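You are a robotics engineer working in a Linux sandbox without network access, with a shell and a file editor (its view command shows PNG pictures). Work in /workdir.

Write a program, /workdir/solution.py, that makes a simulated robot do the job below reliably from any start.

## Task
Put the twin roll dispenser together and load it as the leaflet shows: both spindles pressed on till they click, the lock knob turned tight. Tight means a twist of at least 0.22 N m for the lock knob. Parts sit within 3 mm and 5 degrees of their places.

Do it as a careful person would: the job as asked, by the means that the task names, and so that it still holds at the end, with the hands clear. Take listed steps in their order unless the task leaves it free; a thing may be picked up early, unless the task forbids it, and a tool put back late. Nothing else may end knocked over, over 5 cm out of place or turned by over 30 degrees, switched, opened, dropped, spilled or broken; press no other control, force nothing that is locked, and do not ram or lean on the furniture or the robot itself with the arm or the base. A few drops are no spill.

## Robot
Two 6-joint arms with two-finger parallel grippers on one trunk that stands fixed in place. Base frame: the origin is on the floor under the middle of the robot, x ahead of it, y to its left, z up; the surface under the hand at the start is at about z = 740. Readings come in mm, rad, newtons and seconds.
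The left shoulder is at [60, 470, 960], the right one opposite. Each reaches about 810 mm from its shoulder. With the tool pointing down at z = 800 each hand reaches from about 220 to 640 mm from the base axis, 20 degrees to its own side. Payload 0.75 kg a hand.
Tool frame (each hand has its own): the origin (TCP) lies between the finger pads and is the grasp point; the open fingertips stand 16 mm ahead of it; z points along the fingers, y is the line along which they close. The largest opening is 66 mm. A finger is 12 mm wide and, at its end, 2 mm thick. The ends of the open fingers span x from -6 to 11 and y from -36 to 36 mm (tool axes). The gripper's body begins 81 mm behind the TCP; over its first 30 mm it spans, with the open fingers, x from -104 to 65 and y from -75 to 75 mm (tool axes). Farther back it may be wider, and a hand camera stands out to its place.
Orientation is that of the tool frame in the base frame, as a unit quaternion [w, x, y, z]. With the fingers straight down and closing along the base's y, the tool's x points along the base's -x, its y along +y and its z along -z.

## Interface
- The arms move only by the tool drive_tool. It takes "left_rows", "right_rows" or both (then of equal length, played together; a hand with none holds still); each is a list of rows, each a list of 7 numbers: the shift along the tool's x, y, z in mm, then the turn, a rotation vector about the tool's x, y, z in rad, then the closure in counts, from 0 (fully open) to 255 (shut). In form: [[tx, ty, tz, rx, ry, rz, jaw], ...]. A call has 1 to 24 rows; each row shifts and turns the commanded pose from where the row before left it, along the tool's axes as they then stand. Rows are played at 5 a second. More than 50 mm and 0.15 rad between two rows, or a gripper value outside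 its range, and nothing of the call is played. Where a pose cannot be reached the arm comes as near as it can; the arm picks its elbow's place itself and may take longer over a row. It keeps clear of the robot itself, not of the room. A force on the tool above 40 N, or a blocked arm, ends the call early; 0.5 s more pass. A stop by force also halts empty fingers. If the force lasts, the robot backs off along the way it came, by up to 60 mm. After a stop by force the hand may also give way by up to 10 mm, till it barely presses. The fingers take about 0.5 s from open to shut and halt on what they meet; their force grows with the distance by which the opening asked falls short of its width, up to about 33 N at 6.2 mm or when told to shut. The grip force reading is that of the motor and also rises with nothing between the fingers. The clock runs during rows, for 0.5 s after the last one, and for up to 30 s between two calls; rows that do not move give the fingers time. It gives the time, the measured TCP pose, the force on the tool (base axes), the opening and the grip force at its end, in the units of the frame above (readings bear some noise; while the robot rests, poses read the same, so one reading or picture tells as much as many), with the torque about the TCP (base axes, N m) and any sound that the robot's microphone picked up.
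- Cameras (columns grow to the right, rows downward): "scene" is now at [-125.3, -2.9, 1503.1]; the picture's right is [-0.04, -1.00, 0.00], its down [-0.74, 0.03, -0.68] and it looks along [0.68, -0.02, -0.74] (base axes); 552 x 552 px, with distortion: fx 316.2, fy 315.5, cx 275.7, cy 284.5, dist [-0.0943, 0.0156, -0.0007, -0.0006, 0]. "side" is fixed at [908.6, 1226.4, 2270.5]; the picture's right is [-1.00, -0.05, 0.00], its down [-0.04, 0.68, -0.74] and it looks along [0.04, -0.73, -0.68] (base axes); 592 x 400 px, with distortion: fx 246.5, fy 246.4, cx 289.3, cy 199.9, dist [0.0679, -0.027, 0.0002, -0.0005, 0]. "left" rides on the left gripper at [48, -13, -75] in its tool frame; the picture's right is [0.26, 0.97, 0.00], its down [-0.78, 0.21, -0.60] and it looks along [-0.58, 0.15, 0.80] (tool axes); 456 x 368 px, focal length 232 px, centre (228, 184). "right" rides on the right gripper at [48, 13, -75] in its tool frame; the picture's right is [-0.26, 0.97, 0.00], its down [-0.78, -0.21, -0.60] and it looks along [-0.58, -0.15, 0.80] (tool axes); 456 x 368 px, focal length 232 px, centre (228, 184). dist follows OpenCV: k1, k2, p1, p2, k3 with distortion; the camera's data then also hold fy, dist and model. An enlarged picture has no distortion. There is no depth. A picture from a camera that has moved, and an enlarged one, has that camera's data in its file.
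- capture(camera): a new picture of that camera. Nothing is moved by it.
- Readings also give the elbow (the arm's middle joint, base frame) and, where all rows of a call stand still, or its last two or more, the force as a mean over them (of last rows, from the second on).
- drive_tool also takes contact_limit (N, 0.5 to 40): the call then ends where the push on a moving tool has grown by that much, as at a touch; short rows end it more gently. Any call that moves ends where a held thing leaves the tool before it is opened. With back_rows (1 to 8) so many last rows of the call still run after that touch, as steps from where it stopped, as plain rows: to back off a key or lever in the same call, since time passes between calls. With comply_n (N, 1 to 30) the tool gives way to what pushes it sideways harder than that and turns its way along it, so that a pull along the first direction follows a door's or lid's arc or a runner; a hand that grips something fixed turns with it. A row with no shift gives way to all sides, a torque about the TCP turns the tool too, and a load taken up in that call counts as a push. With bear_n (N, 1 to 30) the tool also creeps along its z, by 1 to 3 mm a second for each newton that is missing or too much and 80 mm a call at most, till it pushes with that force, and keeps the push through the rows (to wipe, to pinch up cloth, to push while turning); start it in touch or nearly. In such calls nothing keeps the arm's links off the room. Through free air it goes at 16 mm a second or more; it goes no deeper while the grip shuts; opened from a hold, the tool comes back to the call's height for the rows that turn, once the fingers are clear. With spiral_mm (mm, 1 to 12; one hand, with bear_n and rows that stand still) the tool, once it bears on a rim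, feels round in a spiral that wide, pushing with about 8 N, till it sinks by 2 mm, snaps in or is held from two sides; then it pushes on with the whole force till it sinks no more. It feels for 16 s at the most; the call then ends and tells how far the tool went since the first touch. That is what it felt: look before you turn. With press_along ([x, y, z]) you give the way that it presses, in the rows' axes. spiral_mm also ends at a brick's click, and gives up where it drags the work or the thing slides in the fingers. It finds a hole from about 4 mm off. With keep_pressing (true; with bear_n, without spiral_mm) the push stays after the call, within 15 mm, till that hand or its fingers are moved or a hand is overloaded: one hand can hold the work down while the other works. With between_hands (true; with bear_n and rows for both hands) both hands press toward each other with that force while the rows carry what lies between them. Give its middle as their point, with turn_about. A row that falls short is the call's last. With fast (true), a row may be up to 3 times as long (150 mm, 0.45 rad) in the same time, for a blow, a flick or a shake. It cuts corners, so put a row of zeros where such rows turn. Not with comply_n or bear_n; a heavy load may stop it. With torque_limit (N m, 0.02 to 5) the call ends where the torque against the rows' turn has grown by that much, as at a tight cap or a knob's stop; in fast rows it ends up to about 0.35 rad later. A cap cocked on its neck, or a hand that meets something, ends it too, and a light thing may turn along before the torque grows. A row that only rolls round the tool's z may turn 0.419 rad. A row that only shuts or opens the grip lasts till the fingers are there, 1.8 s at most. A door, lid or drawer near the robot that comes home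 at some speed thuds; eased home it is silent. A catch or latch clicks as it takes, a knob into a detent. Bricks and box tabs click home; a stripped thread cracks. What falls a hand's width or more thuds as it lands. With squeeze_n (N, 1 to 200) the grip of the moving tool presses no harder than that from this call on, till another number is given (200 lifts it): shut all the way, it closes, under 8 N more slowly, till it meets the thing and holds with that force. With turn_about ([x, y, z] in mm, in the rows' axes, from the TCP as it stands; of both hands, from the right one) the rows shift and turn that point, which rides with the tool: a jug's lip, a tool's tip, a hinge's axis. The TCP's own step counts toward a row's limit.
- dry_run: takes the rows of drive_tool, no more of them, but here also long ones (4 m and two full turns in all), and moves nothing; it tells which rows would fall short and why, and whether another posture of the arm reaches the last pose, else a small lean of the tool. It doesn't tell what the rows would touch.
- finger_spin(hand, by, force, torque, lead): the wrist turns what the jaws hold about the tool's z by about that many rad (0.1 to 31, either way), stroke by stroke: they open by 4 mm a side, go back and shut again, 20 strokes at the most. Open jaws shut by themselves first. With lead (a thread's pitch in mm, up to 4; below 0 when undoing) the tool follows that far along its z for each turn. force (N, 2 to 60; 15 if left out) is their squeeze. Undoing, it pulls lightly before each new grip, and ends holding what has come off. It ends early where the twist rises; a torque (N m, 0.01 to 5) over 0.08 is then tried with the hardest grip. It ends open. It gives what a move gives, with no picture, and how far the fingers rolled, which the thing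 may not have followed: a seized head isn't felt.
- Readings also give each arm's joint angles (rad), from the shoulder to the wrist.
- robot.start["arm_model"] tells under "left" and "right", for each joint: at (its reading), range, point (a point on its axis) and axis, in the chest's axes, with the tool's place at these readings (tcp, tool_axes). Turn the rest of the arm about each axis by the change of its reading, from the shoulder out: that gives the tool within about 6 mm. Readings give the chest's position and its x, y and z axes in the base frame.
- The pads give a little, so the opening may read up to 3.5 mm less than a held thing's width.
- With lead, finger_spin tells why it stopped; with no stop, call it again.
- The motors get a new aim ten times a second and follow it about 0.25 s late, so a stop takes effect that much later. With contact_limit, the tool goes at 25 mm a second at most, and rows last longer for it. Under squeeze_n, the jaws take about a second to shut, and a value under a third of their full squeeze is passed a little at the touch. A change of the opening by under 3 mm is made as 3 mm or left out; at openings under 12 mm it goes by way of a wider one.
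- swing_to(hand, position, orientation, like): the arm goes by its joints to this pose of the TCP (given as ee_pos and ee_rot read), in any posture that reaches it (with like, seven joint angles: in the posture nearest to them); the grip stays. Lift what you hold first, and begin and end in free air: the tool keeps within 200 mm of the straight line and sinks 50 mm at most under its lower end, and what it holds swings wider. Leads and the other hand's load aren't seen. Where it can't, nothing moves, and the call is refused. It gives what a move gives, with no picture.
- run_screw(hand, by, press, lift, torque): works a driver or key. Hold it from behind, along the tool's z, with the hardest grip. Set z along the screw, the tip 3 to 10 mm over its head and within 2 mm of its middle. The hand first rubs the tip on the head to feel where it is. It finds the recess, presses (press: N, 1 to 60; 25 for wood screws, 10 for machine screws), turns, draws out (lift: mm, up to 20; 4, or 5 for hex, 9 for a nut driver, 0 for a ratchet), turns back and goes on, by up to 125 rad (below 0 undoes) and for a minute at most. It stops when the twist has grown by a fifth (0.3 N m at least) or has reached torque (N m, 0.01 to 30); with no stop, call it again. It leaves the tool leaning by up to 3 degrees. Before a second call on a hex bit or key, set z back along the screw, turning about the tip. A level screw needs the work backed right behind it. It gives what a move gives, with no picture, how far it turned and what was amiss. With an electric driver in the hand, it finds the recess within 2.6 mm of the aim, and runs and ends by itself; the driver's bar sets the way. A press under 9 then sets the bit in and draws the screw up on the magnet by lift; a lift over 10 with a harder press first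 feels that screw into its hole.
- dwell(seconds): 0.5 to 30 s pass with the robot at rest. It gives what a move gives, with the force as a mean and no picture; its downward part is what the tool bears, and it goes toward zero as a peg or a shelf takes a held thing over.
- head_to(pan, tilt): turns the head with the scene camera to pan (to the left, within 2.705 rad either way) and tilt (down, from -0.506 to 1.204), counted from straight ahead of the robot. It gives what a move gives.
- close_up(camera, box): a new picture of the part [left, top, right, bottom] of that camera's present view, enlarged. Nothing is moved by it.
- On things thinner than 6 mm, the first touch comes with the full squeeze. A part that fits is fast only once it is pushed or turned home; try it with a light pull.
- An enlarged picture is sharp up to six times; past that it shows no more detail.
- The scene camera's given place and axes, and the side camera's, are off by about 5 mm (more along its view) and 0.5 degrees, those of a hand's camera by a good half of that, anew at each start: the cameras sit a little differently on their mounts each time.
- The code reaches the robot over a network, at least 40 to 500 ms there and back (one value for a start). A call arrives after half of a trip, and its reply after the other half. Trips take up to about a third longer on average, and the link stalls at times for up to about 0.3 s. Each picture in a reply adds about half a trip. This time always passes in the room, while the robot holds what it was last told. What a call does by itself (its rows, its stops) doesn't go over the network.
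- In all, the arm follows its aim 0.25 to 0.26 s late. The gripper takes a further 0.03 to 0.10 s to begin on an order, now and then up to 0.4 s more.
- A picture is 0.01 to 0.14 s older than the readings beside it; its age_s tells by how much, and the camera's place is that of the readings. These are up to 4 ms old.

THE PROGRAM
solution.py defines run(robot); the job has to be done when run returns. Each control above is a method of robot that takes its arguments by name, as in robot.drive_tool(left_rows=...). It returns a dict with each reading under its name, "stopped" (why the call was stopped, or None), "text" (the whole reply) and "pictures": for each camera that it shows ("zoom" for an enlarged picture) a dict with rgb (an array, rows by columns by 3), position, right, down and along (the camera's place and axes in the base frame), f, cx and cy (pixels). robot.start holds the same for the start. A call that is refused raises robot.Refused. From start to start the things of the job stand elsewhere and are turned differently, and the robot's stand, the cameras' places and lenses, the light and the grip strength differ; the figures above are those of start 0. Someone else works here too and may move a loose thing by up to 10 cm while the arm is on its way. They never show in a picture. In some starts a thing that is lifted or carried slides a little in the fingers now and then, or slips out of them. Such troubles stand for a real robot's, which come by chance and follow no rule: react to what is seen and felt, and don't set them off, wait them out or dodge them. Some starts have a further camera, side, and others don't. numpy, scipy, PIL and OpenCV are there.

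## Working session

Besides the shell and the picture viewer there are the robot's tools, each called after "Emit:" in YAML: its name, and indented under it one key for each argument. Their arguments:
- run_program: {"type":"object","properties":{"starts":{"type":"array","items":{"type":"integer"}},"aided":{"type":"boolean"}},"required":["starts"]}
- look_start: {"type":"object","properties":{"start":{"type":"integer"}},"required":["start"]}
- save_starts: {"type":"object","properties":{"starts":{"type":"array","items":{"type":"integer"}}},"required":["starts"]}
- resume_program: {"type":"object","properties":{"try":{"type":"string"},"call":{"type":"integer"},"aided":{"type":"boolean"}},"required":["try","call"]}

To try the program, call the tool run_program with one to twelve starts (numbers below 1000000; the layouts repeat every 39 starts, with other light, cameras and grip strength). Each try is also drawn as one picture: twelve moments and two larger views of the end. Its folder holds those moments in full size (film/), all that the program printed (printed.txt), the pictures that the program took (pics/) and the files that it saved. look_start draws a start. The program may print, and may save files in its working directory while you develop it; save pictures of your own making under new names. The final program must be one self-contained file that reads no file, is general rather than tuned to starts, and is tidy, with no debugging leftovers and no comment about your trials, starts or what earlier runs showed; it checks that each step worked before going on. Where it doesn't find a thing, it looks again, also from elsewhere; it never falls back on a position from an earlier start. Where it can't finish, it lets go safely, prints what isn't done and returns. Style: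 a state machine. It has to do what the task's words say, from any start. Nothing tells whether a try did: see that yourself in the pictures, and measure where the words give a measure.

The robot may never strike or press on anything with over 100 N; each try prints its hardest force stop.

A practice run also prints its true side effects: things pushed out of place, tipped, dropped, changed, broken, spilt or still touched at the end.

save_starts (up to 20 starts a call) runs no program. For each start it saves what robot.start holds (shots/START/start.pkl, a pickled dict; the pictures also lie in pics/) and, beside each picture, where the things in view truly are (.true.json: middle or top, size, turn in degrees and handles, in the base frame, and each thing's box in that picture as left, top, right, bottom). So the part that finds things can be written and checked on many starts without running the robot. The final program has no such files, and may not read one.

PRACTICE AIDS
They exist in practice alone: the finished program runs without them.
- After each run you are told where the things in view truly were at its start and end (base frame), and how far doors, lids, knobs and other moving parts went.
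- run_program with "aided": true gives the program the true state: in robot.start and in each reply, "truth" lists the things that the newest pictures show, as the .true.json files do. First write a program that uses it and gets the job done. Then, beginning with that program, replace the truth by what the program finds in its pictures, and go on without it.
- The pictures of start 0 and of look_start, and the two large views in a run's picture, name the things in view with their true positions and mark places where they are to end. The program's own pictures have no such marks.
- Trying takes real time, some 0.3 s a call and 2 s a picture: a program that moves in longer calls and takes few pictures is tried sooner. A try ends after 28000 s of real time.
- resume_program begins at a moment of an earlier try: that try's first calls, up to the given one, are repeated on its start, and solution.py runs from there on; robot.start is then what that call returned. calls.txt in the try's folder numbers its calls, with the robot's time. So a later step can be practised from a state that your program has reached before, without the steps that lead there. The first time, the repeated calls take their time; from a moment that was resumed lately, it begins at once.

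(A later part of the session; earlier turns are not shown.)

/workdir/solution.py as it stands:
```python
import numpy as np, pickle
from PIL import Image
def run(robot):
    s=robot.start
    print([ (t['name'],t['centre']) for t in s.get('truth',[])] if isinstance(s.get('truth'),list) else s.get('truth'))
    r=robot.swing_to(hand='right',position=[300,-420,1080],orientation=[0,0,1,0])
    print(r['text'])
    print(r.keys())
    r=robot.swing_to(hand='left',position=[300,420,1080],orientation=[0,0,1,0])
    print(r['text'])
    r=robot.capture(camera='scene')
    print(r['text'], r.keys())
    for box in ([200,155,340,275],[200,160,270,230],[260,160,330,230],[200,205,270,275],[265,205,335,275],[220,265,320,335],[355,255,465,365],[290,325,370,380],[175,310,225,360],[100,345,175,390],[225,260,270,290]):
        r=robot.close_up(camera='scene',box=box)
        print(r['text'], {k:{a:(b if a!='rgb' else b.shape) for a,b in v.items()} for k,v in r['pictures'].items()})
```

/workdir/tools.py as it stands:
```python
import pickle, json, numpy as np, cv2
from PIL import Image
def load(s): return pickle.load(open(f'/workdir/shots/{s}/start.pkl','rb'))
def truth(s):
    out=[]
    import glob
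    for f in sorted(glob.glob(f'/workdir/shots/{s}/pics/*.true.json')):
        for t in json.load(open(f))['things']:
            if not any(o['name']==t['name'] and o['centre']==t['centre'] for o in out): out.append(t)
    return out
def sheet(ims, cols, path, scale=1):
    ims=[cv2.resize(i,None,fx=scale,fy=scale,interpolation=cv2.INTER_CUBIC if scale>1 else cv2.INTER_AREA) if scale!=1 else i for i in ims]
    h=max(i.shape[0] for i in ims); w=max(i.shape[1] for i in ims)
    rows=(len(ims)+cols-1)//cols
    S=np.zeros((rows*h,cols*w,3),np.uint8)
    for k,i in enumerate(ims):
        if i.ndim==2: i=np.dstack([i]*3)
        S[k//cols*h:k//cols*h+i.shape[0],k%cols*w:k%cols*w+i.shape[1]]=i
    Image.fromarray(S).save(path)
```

```bash
cd /workdir; ls -R runs/003_start0 | head -80; head -c 2500 runs/003_start0/printed.txt; cat runs/003_start0/calls.txt
```

```text
runs/003_start0:
calls.txt
film
film.png
pics
printed.txt
solution.py

runs/003_start0/film:
00_0s.png
01_0s.png
02_0s.png
03_3s.png
04_3s.png
05_3s.png
06_3s.png
07_3s.png
08_3s.png
09_5s.png
10_5s.png
11_5s.png

runs/003_start0/pics:
000_left.json
000_left.png
000_right.json
000_right.png
000_scene.json
000_scene.png
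000_side.json
000_side.png
003_scene.json
003_scene.png
004_zoom.json
004_zoom.png
005_zoom.json
005_zoom.png
006_zoom.json
006_zoom.png
007_zoom.json
007_zoom.png
008_zoom.json
008_zoom.png
009_zoom.json
009_zoom.png
010_zoom.json
010_zoom.png
011_zoom.json
011_zoom.png
012_zoom.json
012_zoom.png
013_zoom.json
013_zoom.png
014_zoom.json
014_zoom.png
[('back plate', [480.0, 0.0, 811.0]), ('dispenser cover', [426.0, -402.0, 805.0]), ('shutter', [309.0, -197.0, 793.0]), ('brake ring', [276.0, 407.0, 745.0]), ('pink toilet roll', [315.0, 21.0, 789.0]), ('brake ring', [300.0, 306.0, 745.0]), ('pink toilet roll', [431.0, 402.0, 789.0]), ('lock knob', [284.0, -88.0, 751.0]), ('roll spindle', [612.0, 71.0, 758.0]), ('roll spindle', [382.0, 224.0, 758.0]), ('slotted block', [309.0, -197.0, 754.0])]
time: 1.8
left_ee_pos: [415.7, 271.7, 1009.3]
left_ee_rot: [-0.007, 0.002, 1.0, 0.004]
left_ft_force: [-0.7, 0.4, 0.0]
left_wrist_torque: [0.02, 0.0, 0.0]
left_grip_width: 66.0
left_finger_force: 0.0
left_joint angles: [0.508, 0.182, 0.0, 1.508, 0.0, 1.47, 0.504]
left_elbow: [157.8, 415.0, 1244.0]
right_ee_pos: [301.2, -419.4, 1076.5]
right_ee_rot: [-0.009, -0.002, 1.0, -0.001]
right_ft_force: [4.3, 1.7, 3.1]
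right_wrist_torque: [-0.09, 0.18, 0.01]
right_grip_width: 66.0
right_finger_force: 0.0
right_joint angles: [0.204, -0.358, 0.0, 1.881, 0.002, 1.637, 0.199]
right_elbow: [11.0, -480.0, 1262.1]
chest position: [0.0, 0.1, 959.9]
chest axes: [[1.0, -0.0001, 0.0], [0.0001, 1.0, 0.0], [0.0, 0.0, 1.0]]
head pan, tilt: [-0.037, 0.827]
dict_keys(['stopped', 'text', 'time', 'left_ee_pos', 'left_ee_rot', 'left_ft_force', 'left_wrist_torque', 'left_grip_width', 'left_finger_force', 'left_joint angles', 'left_elbow', 'right_ee_pos', 'right_ee_rot', 'right_ft_force', 'right_wrist_torque', 'right_grip_width', 'right_finger_force', 'right_joint angles', 'right_elbow', 'chest position', 'chest axes', 'head pan, tilt', 'truth', 'pictures'])
time: 3.2
left_ee_pos: [302.8, 418.8, 1076.2]
left_ee_rot: [-0.003, 0.001, 1.0, 0.001]
left_ft_force: [4.1, -0.3, 1.8]
left_wrist_torque: [0.01, -0.19, 0.04]
left_grip_width: 66.0
left_finger_force: 0.0
left_joint angles: [0.208, -0.361, 0.0, 1.885, 0.0, 1.625, 0.206]
left_elbow: [10.9, 480.0, 1261.9]
right_ee_pos: [301.0, -419.5, 1076.1]
right_ee_rot: [-0.009, -0.003, 1.0, -0.001]
right_ft_force: [4.5, 0.4, 3.7]
right_wrist_torque: [-0.1, 0.19, -0.02]
right_grip_width: 66.0
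right_finger_force: 0.1
right_joint angles: [0.204, -0.36, 0.0, 1.883, 0.002, 1.635, 0.199]
right_elbow: [11.0, -480.0, 1262.1]
chest position: [0.0, 0.1, 959.9]
chest axes: [[1.0, 0.0001, 0.0], [-0.0001, 1.0, 0.0], [0.0, 0.0, 1.0]]
head pan, tilt: [-0.037, 0.827]
taken dict_keys(['stopped', 'text', 'taken', 'truth', 'pictures'])
3.86 times; it has an f, cx and cy of its own {'zoom': {'position': array([-125.3,   -3. , 151 1.8 s swing_to
2 3.2 s swing_to
3 3.3 s capture
4 3.5 s close_up
5 3.6 s close_up
6 3.8 s close_up
7 4.0 s close_up
8 4.1 s close_up
9 4.3 s close_up
10 4.5 s close_up
11 4.6 s close_up
12 4.8 s close_up
13 5.0 s close_up
14 5.1 s close_up
```

```bash
cd /workdir; cat >> tools.py <<'E'
def im(p): return np.array(Image.open(p).convert('RGB'))
E
python3 -c "
from tools import *
d='runs/003_start0/pics/'
sheet([im(d+'%03d_zoom.png'%k) for k in (5,6,7,8)],2,'tmp/a.png',1.3)
sheet([im(d+'%03d_zoom.png'%k) for k in (9,10,11,12,13,14)],3,'tmp/b.png')
"
```

```text
(no output)
```

View /workdir/tmp/a.png

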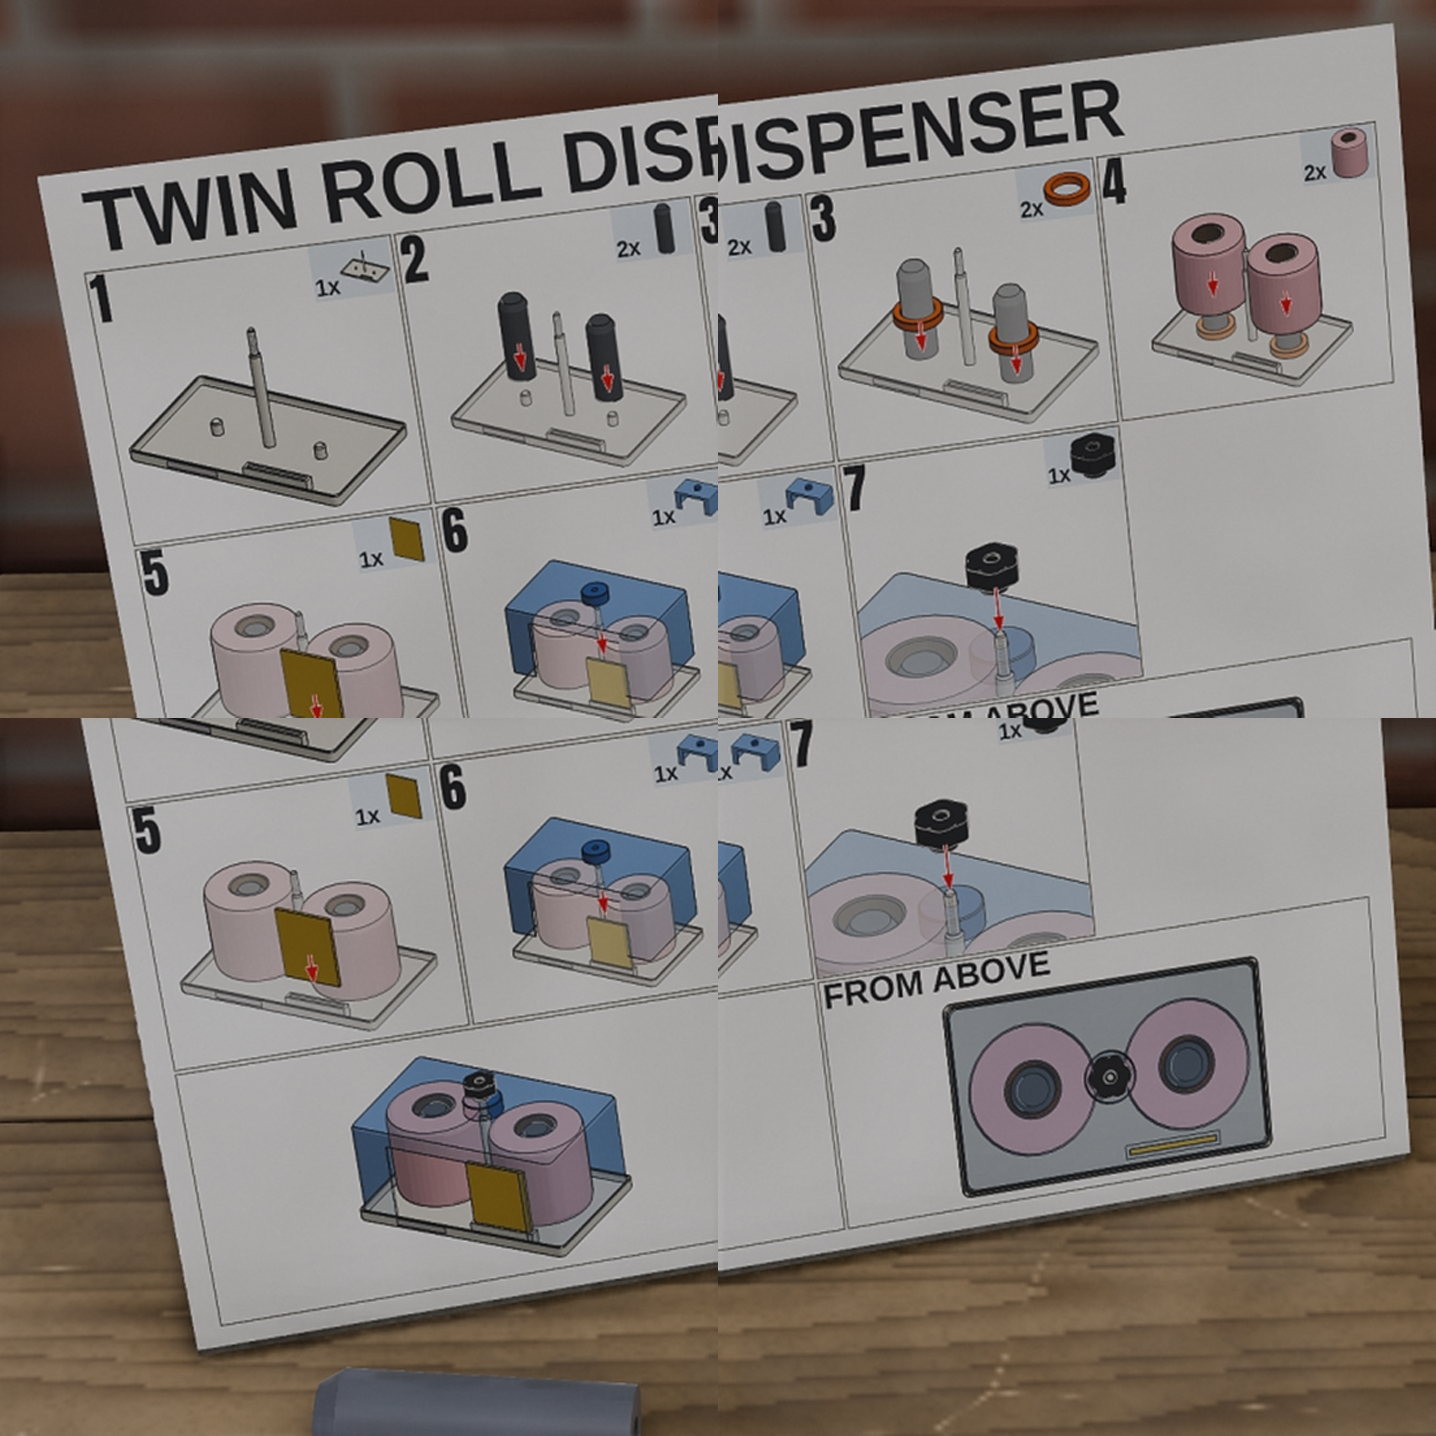

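View /workdir/tmp/b.png

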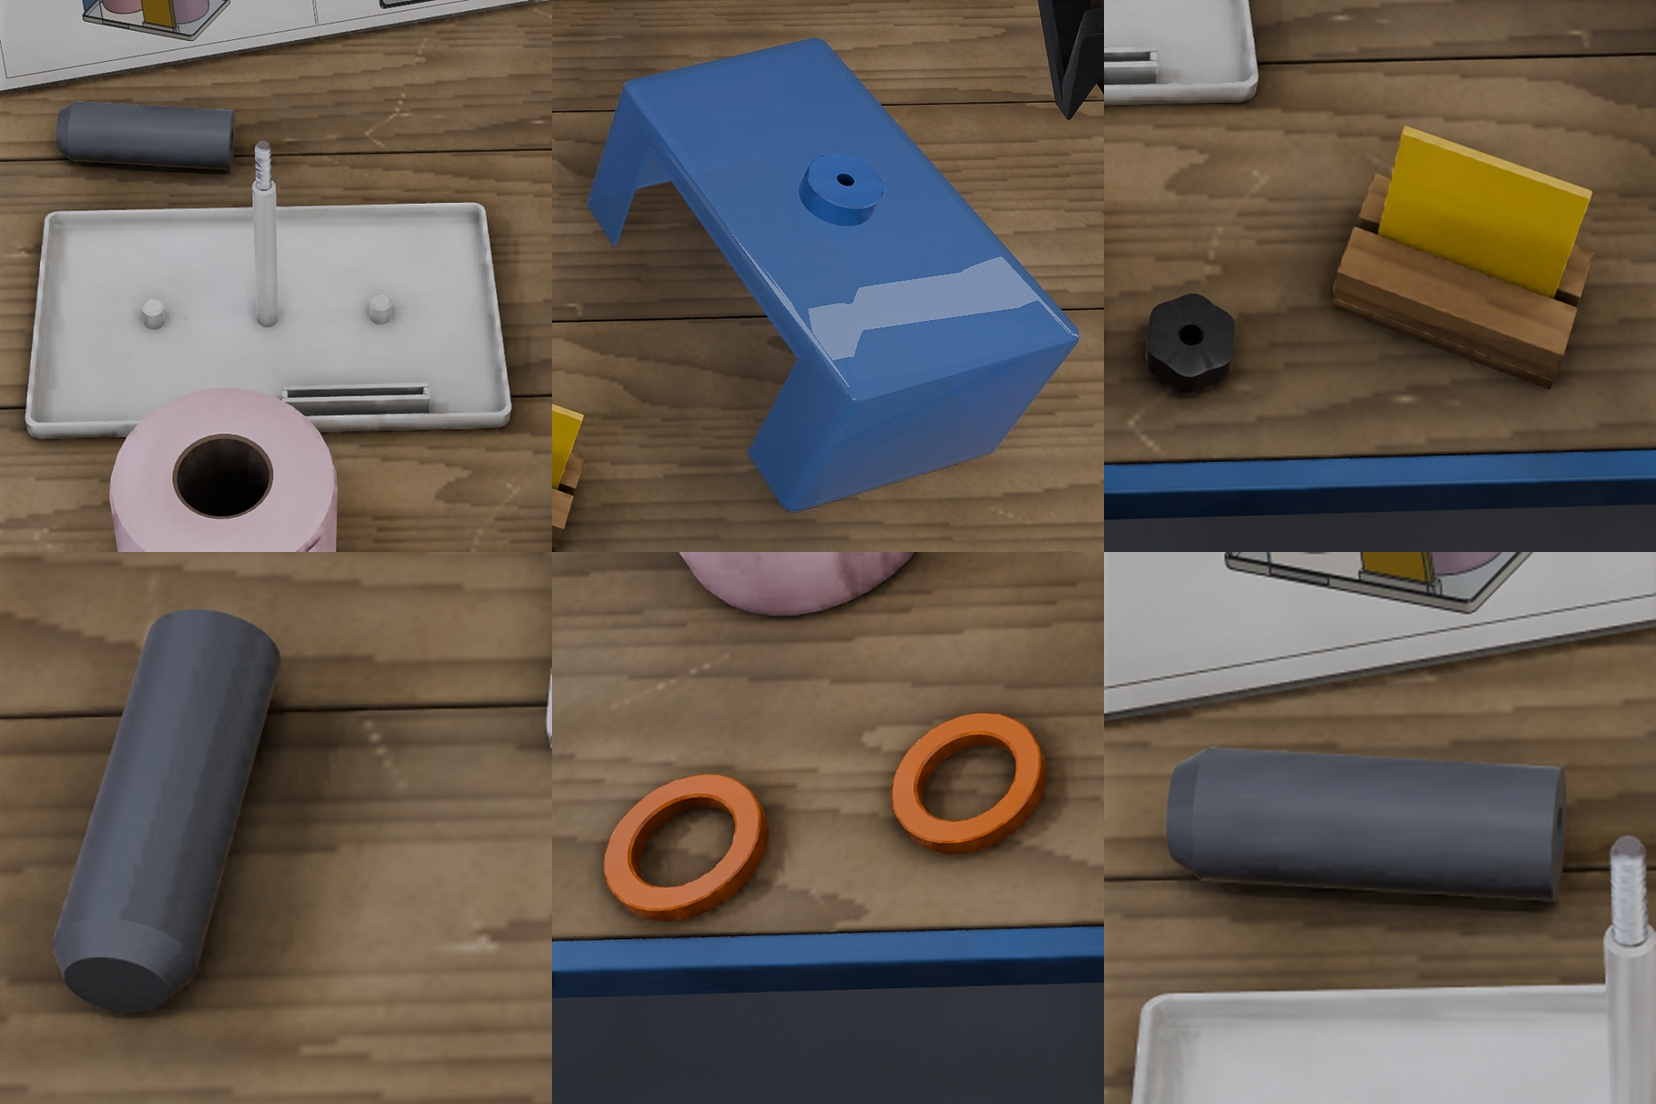

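```bash
cd /workdir; python3 -c "
from tools import *
np.set_printoptions(precision=3,suppress=True,linewidth=200)
for s in range(0,39,2):
    d=load(s); m=d['arm_model']; p=d['pictures']
    print(s,m['left']['point'][1],m['right']['point'][1],d['chest position'],d['head pan, tilt'],p['scene']['position'],p['scene']['f'],p['scene']['rgb'].shape,p['left']['f'],p['left']['rgb'].shape,d['left_ee_pos'],d['right_ee_pos'])
ab={'back plate':'P','dispenser cover':'C','shutter':'Sh','brake ring':'r','pink toilet roll':'R','lock knob':'K','roll spindle':'S'}
for s in range(39):
    T=truth(s);o=[]
    for n in ab:
        for t in T:
            if t['name']==n:
                c=t['centre']; l=np.hypot(c[0]-60,c[1]-470); r=np.hypot(c[0]-60,c[1]+470)
                o.append(ab[n]+('^' if n=='roll spindle' and t['tilt']<45 else '')+('(%d,%d)'%(l,r) if ab[n]=='P' else ('L%d'%l if l<r else 'R%d'%r)))
            
    print(s,' '.join(o),[ (t['centre'],t['yaw']) for t in T if 'leaf' in t['name']])
"
```

```text
0 [60.0, 470.0, 0.0] [60.0, -470.0, 0.0] [0.0, 0.1, 959.9] [-0.037, 0.827] [-125.3   -2.9 1503.1] 316.2 (552, 552, 3) 232.5 (368, 456, 3) [415.9, 271.7, 1009.3] [345.3, -69.3, 1026.7]
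2 [60.0, 470.0, 0.0] [60.0, -470.0, 0.0] [0.0, -0.0, 959.8] [0.012, 0.761] [-122.     0.9 1508.6] 299.5 (552, 552, 3) 232.5 (368, 456, 3) [315.8, 158.9, 1046.0] [334.7, -111.9, 996.8]
4 [60.0, 470.0, 0.0] [60.0, -470.0, 0.0] [-0.0, -0.0, 960.0] [-0.08, 0.972] [-133.9   -5.8 1491.8] 335.5 (552, 552, 3) 232.5 (368, 456, 3) [318.7, 152.2, 1064.0] [328.8, -126.2, 993.9]
6 [60.0, 470.0, 0.0] [60.0, -470.0, 0.0] [-0.1, -0.0, 959.9] [0.044, 0.867] [-127.5    3.5 1499.9] 272.1 (552, 552, 3) 232.5 (368, 456, 3) [332.9, 115.5, 1010.7] [355.0, -218.6, 1017.4]
8 [60.0, 470.0, 0.0] [60.0, -470.0, 0.0] [0.0, 0.1, 960.1] [-0.148, 1.03] [-138.2  -10.3 1487.7] 250.8 (552, 552, 3) 232.5 (368, 456, 3) [271.7, 98.2, 1071.1] [408.6, -224.6, 975.1]
10 [60.0, 470.0, 0.0] [60.0, -470.0, 0.0] [-0.0, 0.1, 960.0] [0.051, 0.871] [-127.7    4.1 1499.6] 282.5 (552, 552, 3) 232.5 (368, 456, 3) [427.5, 322.1, 1044.3] [286.7, -30.8, 1059.4]
12 [60.0, 470.0, 0.0] [60.0, -470.0, 0.0] [-0.1, 0.1, 960.1] [-0.042, 0.901] [-129.3   -3.1 1497.2] 297.3 (552, 552, 3) 232.5 (368, 456, 3) [376.4, 178.8, 978.0] [363.3, -206.0, 1035.3]
14 [60.0, 470.0, 0.0] [60.0, -470.0, 0.0] [0.0, -0.0, 959.9] [-0.101, 0.908] [-130.    -7.7 1496.7] 309.2 (552, 552, 3) 232.5 (368, 456, 3) [339.0, 96.7, 998.0] [373.3, -259.5, 1034.8]
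16 [60.0, 470.0, 0.0] [60.0, -470.0, 0.0] [-0.0, -0.1, 960.0] [-0.208, 0.93] [-132.7  -15.6 1494.9] 280.7 (552, 552, 3) 232.5 (368, 456, 3) [342.3, 83.1, 1009.0] [362.6, -206.9, 1041.8]
18 [60.0, 470.0, 0.0] [60.0, -470.0, 0.0] [-0.0, -0.1, 960.1] [0.047, 0.744] [-121.4    4.1 1510.1] 250.1 (552, 552, 3) 232.5 (368, 456, 3) [345.5, 235.2, 1000.2] [347.5, -58.8, 1015.1]
20 [60.0, 470.0, 0.0] [60.0, -470.0, 0.0] [-0.0, -0.0, 960.0] [0.016, 0.824] [-125.1    1.4 1503.3] 302.4 (552, 552, 3) 232.5 (368, 456, 3) [322.5, 143.2, 1046.1] [320.2, -146.3, 1049.5]
22 [60.0, 470.0, 0.0] [60.0, -470.0, 0.0] [0.1, 0.0, 960.1] [-0.065, 0.986] [-134.7   -4.7 1490.8] 308.6 (552, 552, 3) 232.5 (368, 456, 3) [275.7, 85.9, 1051.8] [369.3, -193.9, 995.8]
24 [60.0, 470.0, 0.0] [60.0, -470.0, 0.0] [-0.1, -0.1, 960.0] [-0.007, 0.74] [-121.    -0.5 1510.4] 266.9 (552, 552, 3) 232.5 (368, 456, 3) [327.5, 132.2, 1047.6] [383.0, -163.9, 982.6]
26 [60.0, 470.0, 0.0] [60.0, -470.0, 0.0] [0.1, 0.0, 960.0] [-0.047, 0.986] [-134.6   -3.3 1490.9] 308.8 (552, 552, 3) 232.5 (368, 456, 3) [375.0, 279.9, 1075.0] [342.8, -82.7, 1021.0]
28 [60.0, 470.0, 0.0] [60.0, -470.0, 0.0] [0.1, 0.1, 960.0] [0.066, 0.822] [-125.2    5.5 1503.5] 322.7 (552, 552, 3) 232.5 (368, 456, 3) [332.5, 253.1, 1065.9] [286.2, -35.0, 1070.9]
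30 [60.0, 470.0, 0.0] [60.0, -470.0, 0.0] [-0.0, -0.1, 959.9] [-0.01, 0.941] [-131.7   -0.7 1494.1] 282.8 (552, 552, 3) 232.5 (368, 456, 3) [371.7, 189.0, 980.1] [335.7, -107.8, 1037.1]
32 [60.0, 470.0, 0.0] [60.0, -470.0, 0.0] [0.2, -0.0, 960.2] [-0.119, 0.808] [-124.9   -9.7 1504.7] 329.3 (552, 552, 3) 232.5 (368, 456, 3) [444.3, 330.0, 991.0] [347.3, -57.7, 976.9]
34 [60.0, 470.0, 0.0] [60.0, -470.0, 0.0] [-0.0, -0.1, 960.0] [0.031, 0.953] [-132.4    2.5 1493.3] 290.8 (552, 552, 3) 232.5 (368, 456, 3) [398.8, 334.3, 1062.2] [281.9, -60.5, 1075.1]
36 [60.0, 470.0, 0.0] [60.0, -470.0, 0.0] [-0.3, 0.0, 960.0] [-0.106, 0.771] [-122.9   -8.9 1507.8] 282.7 (552, 552, 3) 232.5 (368, 456, 3) [270.5, 101.7, 1067.9] [369.4, -193.3, 1007.6]
38 [60.0, 470.0, 0.0] [60.0, -470.0, 0.0] [0.1, 0.0, 959.8] [0.072, 0.773] [-122.8    6.1 1507.6] 283.1 (552, 552, 3) 232.5 (368, 456, 3) [387.5, 346.3, 1061.1] [286.5, -31.1, 1014.7]
0 P(630,630) CR372 ShR369 rL225 rL290 RL516 RL377 KR442 SL681 SL405 []
1 P(640,675) CR472 ShR409 rL278 rL444 RL493 RL462 KR486 SL476 SL366 []
2 P(777,625) CR559 ShR359 rL498 rL417 RL616 RL540 KR318 SL548 SR487 []
3 P(752,660) CR554 ShR466 rL423 rL310 RL548 RL495 KR357 SL451 SL577 []
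4 P(728,631) CR374 ShR336 rL377 rL317 RL520 RL584 KR588 SL526 SR446 []
5 P(658,615) CR547 ShR323 rL348 rL407 RL485 RL470 KR266 SL499 SR466 []
6 P(711,505) CR563 ShR332 rL393 rL485 RL646 RL525 KR314 SR616 SL707 []
7 P(681,565) CR512 ShR298 rL477 rL311 RL573 RL700 KR332 SL423 SL460 []
8 P(832,543) CR465 ShR316 rL414 rR517 RL592 RL484 KR240 SL319 SR379 [([782.0, -220.0, 873.0], -83.0)]
9 P(721,685) CR512 ShR426 rL497 rL515 RL495 RL643 KR361 SR514 SL348 []
10 P(609,684) CR539 ShR415 rL428 rL355 RL538 RL474 KR350 SR500 SL386 []
11 P(734,635) CR386 ShR435 rL312 rL368 RL461 RL509 KR410 SL517 SL578 []
12 P(699,584) CR451 ShR338 rL392 rR541 RL495 RL364 KR273 SR430 SL540 []
13 P(726,576) CR495 ShR403 rL320 rL474 RL626 RL633 KR288 SL447 SL438 []
14 P(813,584) CR539 ShR458 rL545 rL670 RL675 RL478 KR382 SR547 SR441 []
15 P(808,504) CR517 ShR282 rL403 rL486 RL684 RL679 KR344 SL481 SL522 []
16 P(884,558) CR482 ShR342 rR592 rL460 RL454 RL627 KR259 SL600 SL358 []
17 P(616,596) CR467 ShR462 rL426 rL452 RL584 RL608 KR483 SL484 SL281 []
18 P(651,651) CR526 ShR373 rL294 rL408 RL537 RL456 KL446 SL336 SR529 []
19 P(686,668) CR457 ShR470 rL335 rL480 RL615 RL400 KR571 SR501 SL477 []
20 P(745,569) CR458 ShR322 rL356 rL613 RR487 RL580 KR312 SL500 SL645 []
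21 P(663,584) CR519 ShR324 rL512 rL400 RL507 RL593 KR249 SR665 SL416 []
22 P(792,607) CR529 ShR331 rL485 rL576 RL667 RL600 KR552 SR416 SR476 []
23 P(676,648) CR509 ShR401 rL538 rL384 RL507 RL526 KR291 SL431 SL526 []
24 P(755,577) CR492 ShR330 rL388 rL511 RL605 RL351 KR332 SL429 SL584 []
25 P(716,428) CR495 ShR290 rR643 rL478 RL443 RL608 KR211 SL529 SL487 [([720.0, -72.0, 873.0], -106.0)]
26 P(631,580) CR518 ShR352 rL314 rL362 RL535 RL489 KR232 SL436 SL630 []
27 P(654,580) CR594 ShR415 rL337 rL621 RL504 RL561 KR253 SR518 SL391 []
28 P(650,608) CR456 ShR336 rL405 rL224 RL535 RL629 KR616 SL481 SL336 []
29 P(690,619) CR531 ShR353 rL495 rL254 RL519 RL592 KR433 SL385 SL379 []
30 P(774,588) CR482 ShR326 rL348 rL389 RL543 RL547 KR327 SL513 SR451 []
31 P(814,535) CR428 ShR281 rL447 rL331 RL640 RL613 KR240 SR405 SL521 []
32 P(687,611) CR490 ShR390 rL371 rR478 RL530 RL501 KL547 SL444 SL716 []
33 P(635,690) CR539 ShR528 rL439 rL325 RL600 RL474 KR415 SR519 SL356 []
34 P(588,600) CR513 ShR405 rL243 rL342 RL507 RL515 KR336 SL566 SL430 []
35 P(744,601) CR566 ShR364 rL337 rL429 RL652 RL500 KR330 SL558 SL430 []
36 P(836,573) CR567 ShR360 rL438 rL473 RL624 RL587 KR344 SR549 SL735 []
37 P(668,670) CR488 ShR300 rL319 rL526 RL319 RL521 KR454 SL446 SR488 []
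38 P(611,634) CR537 ShR429 rL294 rL394 RL573 RL492 KR331 S^L393 SL479 []
```

```bash
cd /workdir; cat > exp_base.py <<'E'
import numpy as np, pickle, time
from scipy.spatial.transform import Rotation as Rot
np.set_printoptions(precision=2,suppress=True,linewidth=200)
def qR(q): return Rot.from_quat([q[1],q[2],q[3],q[0]]).as_matrix()
def Rq(R):
    x,y,z,w=Rot.from_matrix(R).as_quat(); return [float(w),float(x),float(y),float(z)]
def rv(v): return Rot.from_rotvec(v).as_matrix()
def lg(R): return Rot.from_matrix(R).as_rotvec()
DOWN=np.diag([-1.,1,-1])
def tool(yaw,pitch=0):
    """yaw: direction the camera looks; pitch>0: fingers lean along that direction"""
    return rv([0,0,np.radians(yaw)])@rv([0,-np.radians(pitch),0])@DOWN
class X:
    def __init__(s,robot):
        s.r=robot; s.last=robot.start; s.log=[]
        s.cmd={h:s.pose(h) for h in('left','right')}; s.jaw={'left':0,'right':0}
    def pose(s,h): return np.array(s.last[h+'_ee_pos'],float),qR(s.last[h+'_ee_rot'])
    def rec(s,tag,r,h=None):
        if 'time' in r: s.last=r
        s.log.append((tag,{k:v for k,v in r.items()},dict(s.cmd),dict(s.last,pictures=None)))
        if h:
            p,R=s.pose(h); c,C=s.cmd[h]
            print(tag,'t',r['time'],'p',p,'err',p-c,np.degrees(lg(R@C.T)),'F',r[h+'_ft_force'],'T',r[h+'_wrist_torque'],'w',r[h+'_grip_width'],r[h+'_finger_force'],r['stopped'],list(r.get('pictures',{})),[k for k in r if k not in s.r.start and k!='truth'])
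        return r
    def swing(s,h,p,R,**k):
        s.cmd[h]=(np.array(p,float),R)
        return s.rec('swing',s.r.swing_to(hand=h,position=list(map(float,p)),orientation=Rq(R),**k),h)
    def go(s,h,p=None,R=None,jaw=None,step=30,hold=0,n=None,**k):
        c,C=s.cmd[h]; p=c if p is None else np.array(p,float); R=C if R is None else R
        if jaw is not None: s.jaw[h]=jaw
        w=lg(C.T@R)
        n=n or int(max(1,np.ceil(np.linalg.norm(p-c)/step),np.ceil(np.linalg.norm(w)/0.14)))
        rows=[]
        for i in range(n):
            Ci=C@rv(w*i/n); rows.append([*map(float,Ci.T@(p-c)/n),*map(float,w/n),s.jaw[h]])
        rows+=[[0,0,0,0,0,0,s.jaw[h]]]*hold
        s.cmd[h]=(p,R)
        while rows:
            r=s.rec('go',s.r.drive_tool(**{h+'_rows':rows[:24]},**k),h); rows=rows[24:]
        return r
    def rel(s,h,d,**k): return s.go(h,s.cmd[h][0]+np.array(d,float),**k)
    def cap(s,cam,tag='cap'): return s.rec(tag,s.r.capture(camera=cam))
    def zoom(s,cam,box,tag='zoom'): return s.rec(tag,s.r.close_up(camera=cam,box=[int(b) for b in box]))
    def save(s): pickle.dump(s.log,open('log.pkl','wb'))
E
cat > e.py <<'E'
def run(robot):
    x=X(robot); t0=time.time()
    x.swing('left',[300,420,1080],tool(0))
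    x.swing('right',[380,-150,1000],tool(45))
    r=x.go('right',hold=2); print(r['text'])
    for i in range(3): x.go('right',hold=0)
    print('real',time.time()-t0)
    for d in ([1,0,0],)*6+([-1,0,0],)*10+([0,1,0],)*6+([0,-1,0],)*10+([0,0,1],)*8+([0,0,-1],)*12:
        x.rel('right',d)
    print('real',time.time()-t0)
    x.cap('right'); print('real',time.time()-t0)
    x.go('right',[400,-90,930],tool(45,10)); x.cap('right')
    x.zoom('right',[114,0,342,184])
    print('real',time.time()-t0)
    print(robot.dry_run(right_rows=[[-300,200,0,0,0,0,0]]))
    x.save()
E
cat exp_base.py e.py > solution.py
```

```text
(no output)
```

Emit:
run_program:
  starts: [0]
  aided: true

```text
start 0: the program ran to its end; ended at 50 s after 63 calls; force stops 0; side effects: none; picture: runs/004_start0/film.png
truly, at the start (base frame, mm): back plate middle [480.0, 0.0, 811.0], turned -90.0 degrees; dispenser cover middle [426.0, -402.0, 805.0], turned -165.0 degrees; shutter middle [309.0, -197.0, 793.0], turned -116.0 degrees; brake ring middle [276.0, 407.0, 745.0], turned 144.0 degrees; pink toilet roll middle [315.0, 21.0, 789.0], turned -73.0 degrees; brake ring middle [300.0, 306.0, 745.0], turned 53.0 degrees; pink toilet roll middle [431.0, 402.0, 789.0], turned 118.0 degrees; lock knob middle [284.0, -88.0, 751.0], turned 50.0 degrees; roll spindle middle [612.0, 71.0, 758.0], turned 84.0 degrees; roll spindle middle [382.0, 224.0, 758.0], turned 175.0 degrees; slotted block middle [309.0, -197.0, 754.0], turned -116.0 degrees
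truly, at the end (base frame, mm): back plate middle [480.0, 0.0, 811.0], turned -90.0 degrees; dispenser cover middle [426.0, -402.0, 805.0], turned -165.0 degrees; shutter middle [309.0, -197.0, 793.0], turned -116.0 degrees; brake ring middle [276.0, 407.0, 745.0], turned 144.0 degrees; pink toilet roll middle [315.0, 21.0, 789.0], turned -73.0 degrees; brake ring middle [300.0, 306.0, 745.0], turned 53.0 degrees; pink toilet roll middle [431.0, 402.0, 789.0], turned 118.0 degrees; lock knob middle [284.0, -88.0, 751.0], turned 50.0 degrees; roll spindle middle [612.0, 71.0, 758.0], turned 84.0 degrees; roll spindle middle [382.0, 224.0, 758.0], turned 175.0 degrees; slotted block middle [309.0, -197.0, 754.0], turned -116.0 degrees; dispenser leaflet middle [805.0, -15.0, 873.0], turned -77.0 degrees
5 -152.9  986.2] err [-0.5  1.1 -9.8] [-1.16  1.01  0.03] F [4.0, 4.6, 3.3] T [-0.14, 0.12, 0.01] w 66.0 0.2 None [] ["right joints allow a turn about the tool's z of"]
real 32.70547580718994
real 33.18484306335449
go t 49.8 p [398.3 -94.  924.8] err [-1.7 -4.  -5.2] [-0.88  0.82  0.05] F [-1.9, -2.0, 0.2] T [-0.1, 0.13, -0.02] w 66.0 0.1 None [] ["right joints allow a turn about the tool's z of"]
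real 34.85088849067688
{'stopped': None, 'text': 'right hand would fall short: row 1 (row 1: the arm is stretched; short by 243.0 mm and 0.0 rad; no clear posture reaches the last pose from here)', 'right hand would fall short': 'row 1 (row 1: the arm is stretched; short by 243.0 mm and 0.0 rad; no clear posture reaches the last pose from here)', 'truth': [{'name': 'back plate', 'centre': [480.0, 0.0, 811.0], 'size': [256.0, 152.0, 143.0], 'yaw': -90.0, 'tilt': 0, 'foot_top_z': [740.0, 883.0]}, {'name': 'dispenser cover', 'centre': [426.0, -402.0, 805.0], 'size': [248.0, 144.0, 131.0], 'yaw': -165.0, 'tilt': 0, 'foot_top_z': [740.0, 871.0]}, {'name': 'shutter', 'centre': [309.0, -197.0, 793.0], 'size': [71.0, 4.0, 90.0], 'yaw': -116.0, 'tilt': 0, 'foot_top_z': [748.0, 838.0]}, {'name': 'brake ring', 'centre': [276.0, 407.0, 745.0], 'size': [56.0, 56.0, 10.0], 'yaw': 144.0, 'tilt': 0, 'foot_top_z': [740.0, 750.0]}, {'name': 'pink toilet roll', 'centre': [315.0, 21.0, 789.0], 'size': [104.0, 104.0, 98.0], 'yaw': -73.0, 'tilt': 0, 'foot_top_z': [740.0, 838.0]}, {'name': 'brake ring', 'centre': [300.0, 306.0, 745.0], 'size': [56.0, 56.0, 10.0], 'yaw': 53.0, 'tilt': 0, 'foot_top_z': [740.0, 750.0]}, {'name': 'pink toilet roll', 'centre': [431.0, 402.0, 789.0], 'size': [104.0, 104.0, 98.0], 'yaw': 118.0, 'tilt': 0, 'foot_top_z': [740.0, 838.0]}, {'name': 'lock knob', 'centre': [284.0, -88.0, 751.0], 'size': [36.0, 36.0, 22.0], 'yaw': 50.0, 'tilt': 0, 'foot_top_z': [740.0, 762.0]}, {'name': 'roll spindle', 'centre': [612.0, 71.0, 758.0], 'size': [36.0, 36.0, 104.0], 'yaw': 84.0, 'tilt': 90, 'foot_top_z': [740.0, 776.0]}, {'name': 'roll spindle', 'centre': [382.0, 224.0, 758.0], 'size': [36.0, 36.0, 104.0], 'yaw': 175.0, 'tilt': 90, 'foot_top_z': [740.0, 776.0]}, {'name': 'slotted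 block', 'centre': [309.0, -197.0, 754.0], 'size': [90.0, 50.0, 28.0], 'yaw': -116.0, 'tilt': 0, 'foot_top_z': [740.0, 768.0]}, {'name': 'dispenser leaflet', 'centre': [805.0, -15.0, 873.0], 'size': [420.0, 193.0, 265.0], 'yaw': -77.0, 'tilt': 0, 'foot_top_z': [740.0, 1005.0]}], 'pictures': {}}
```

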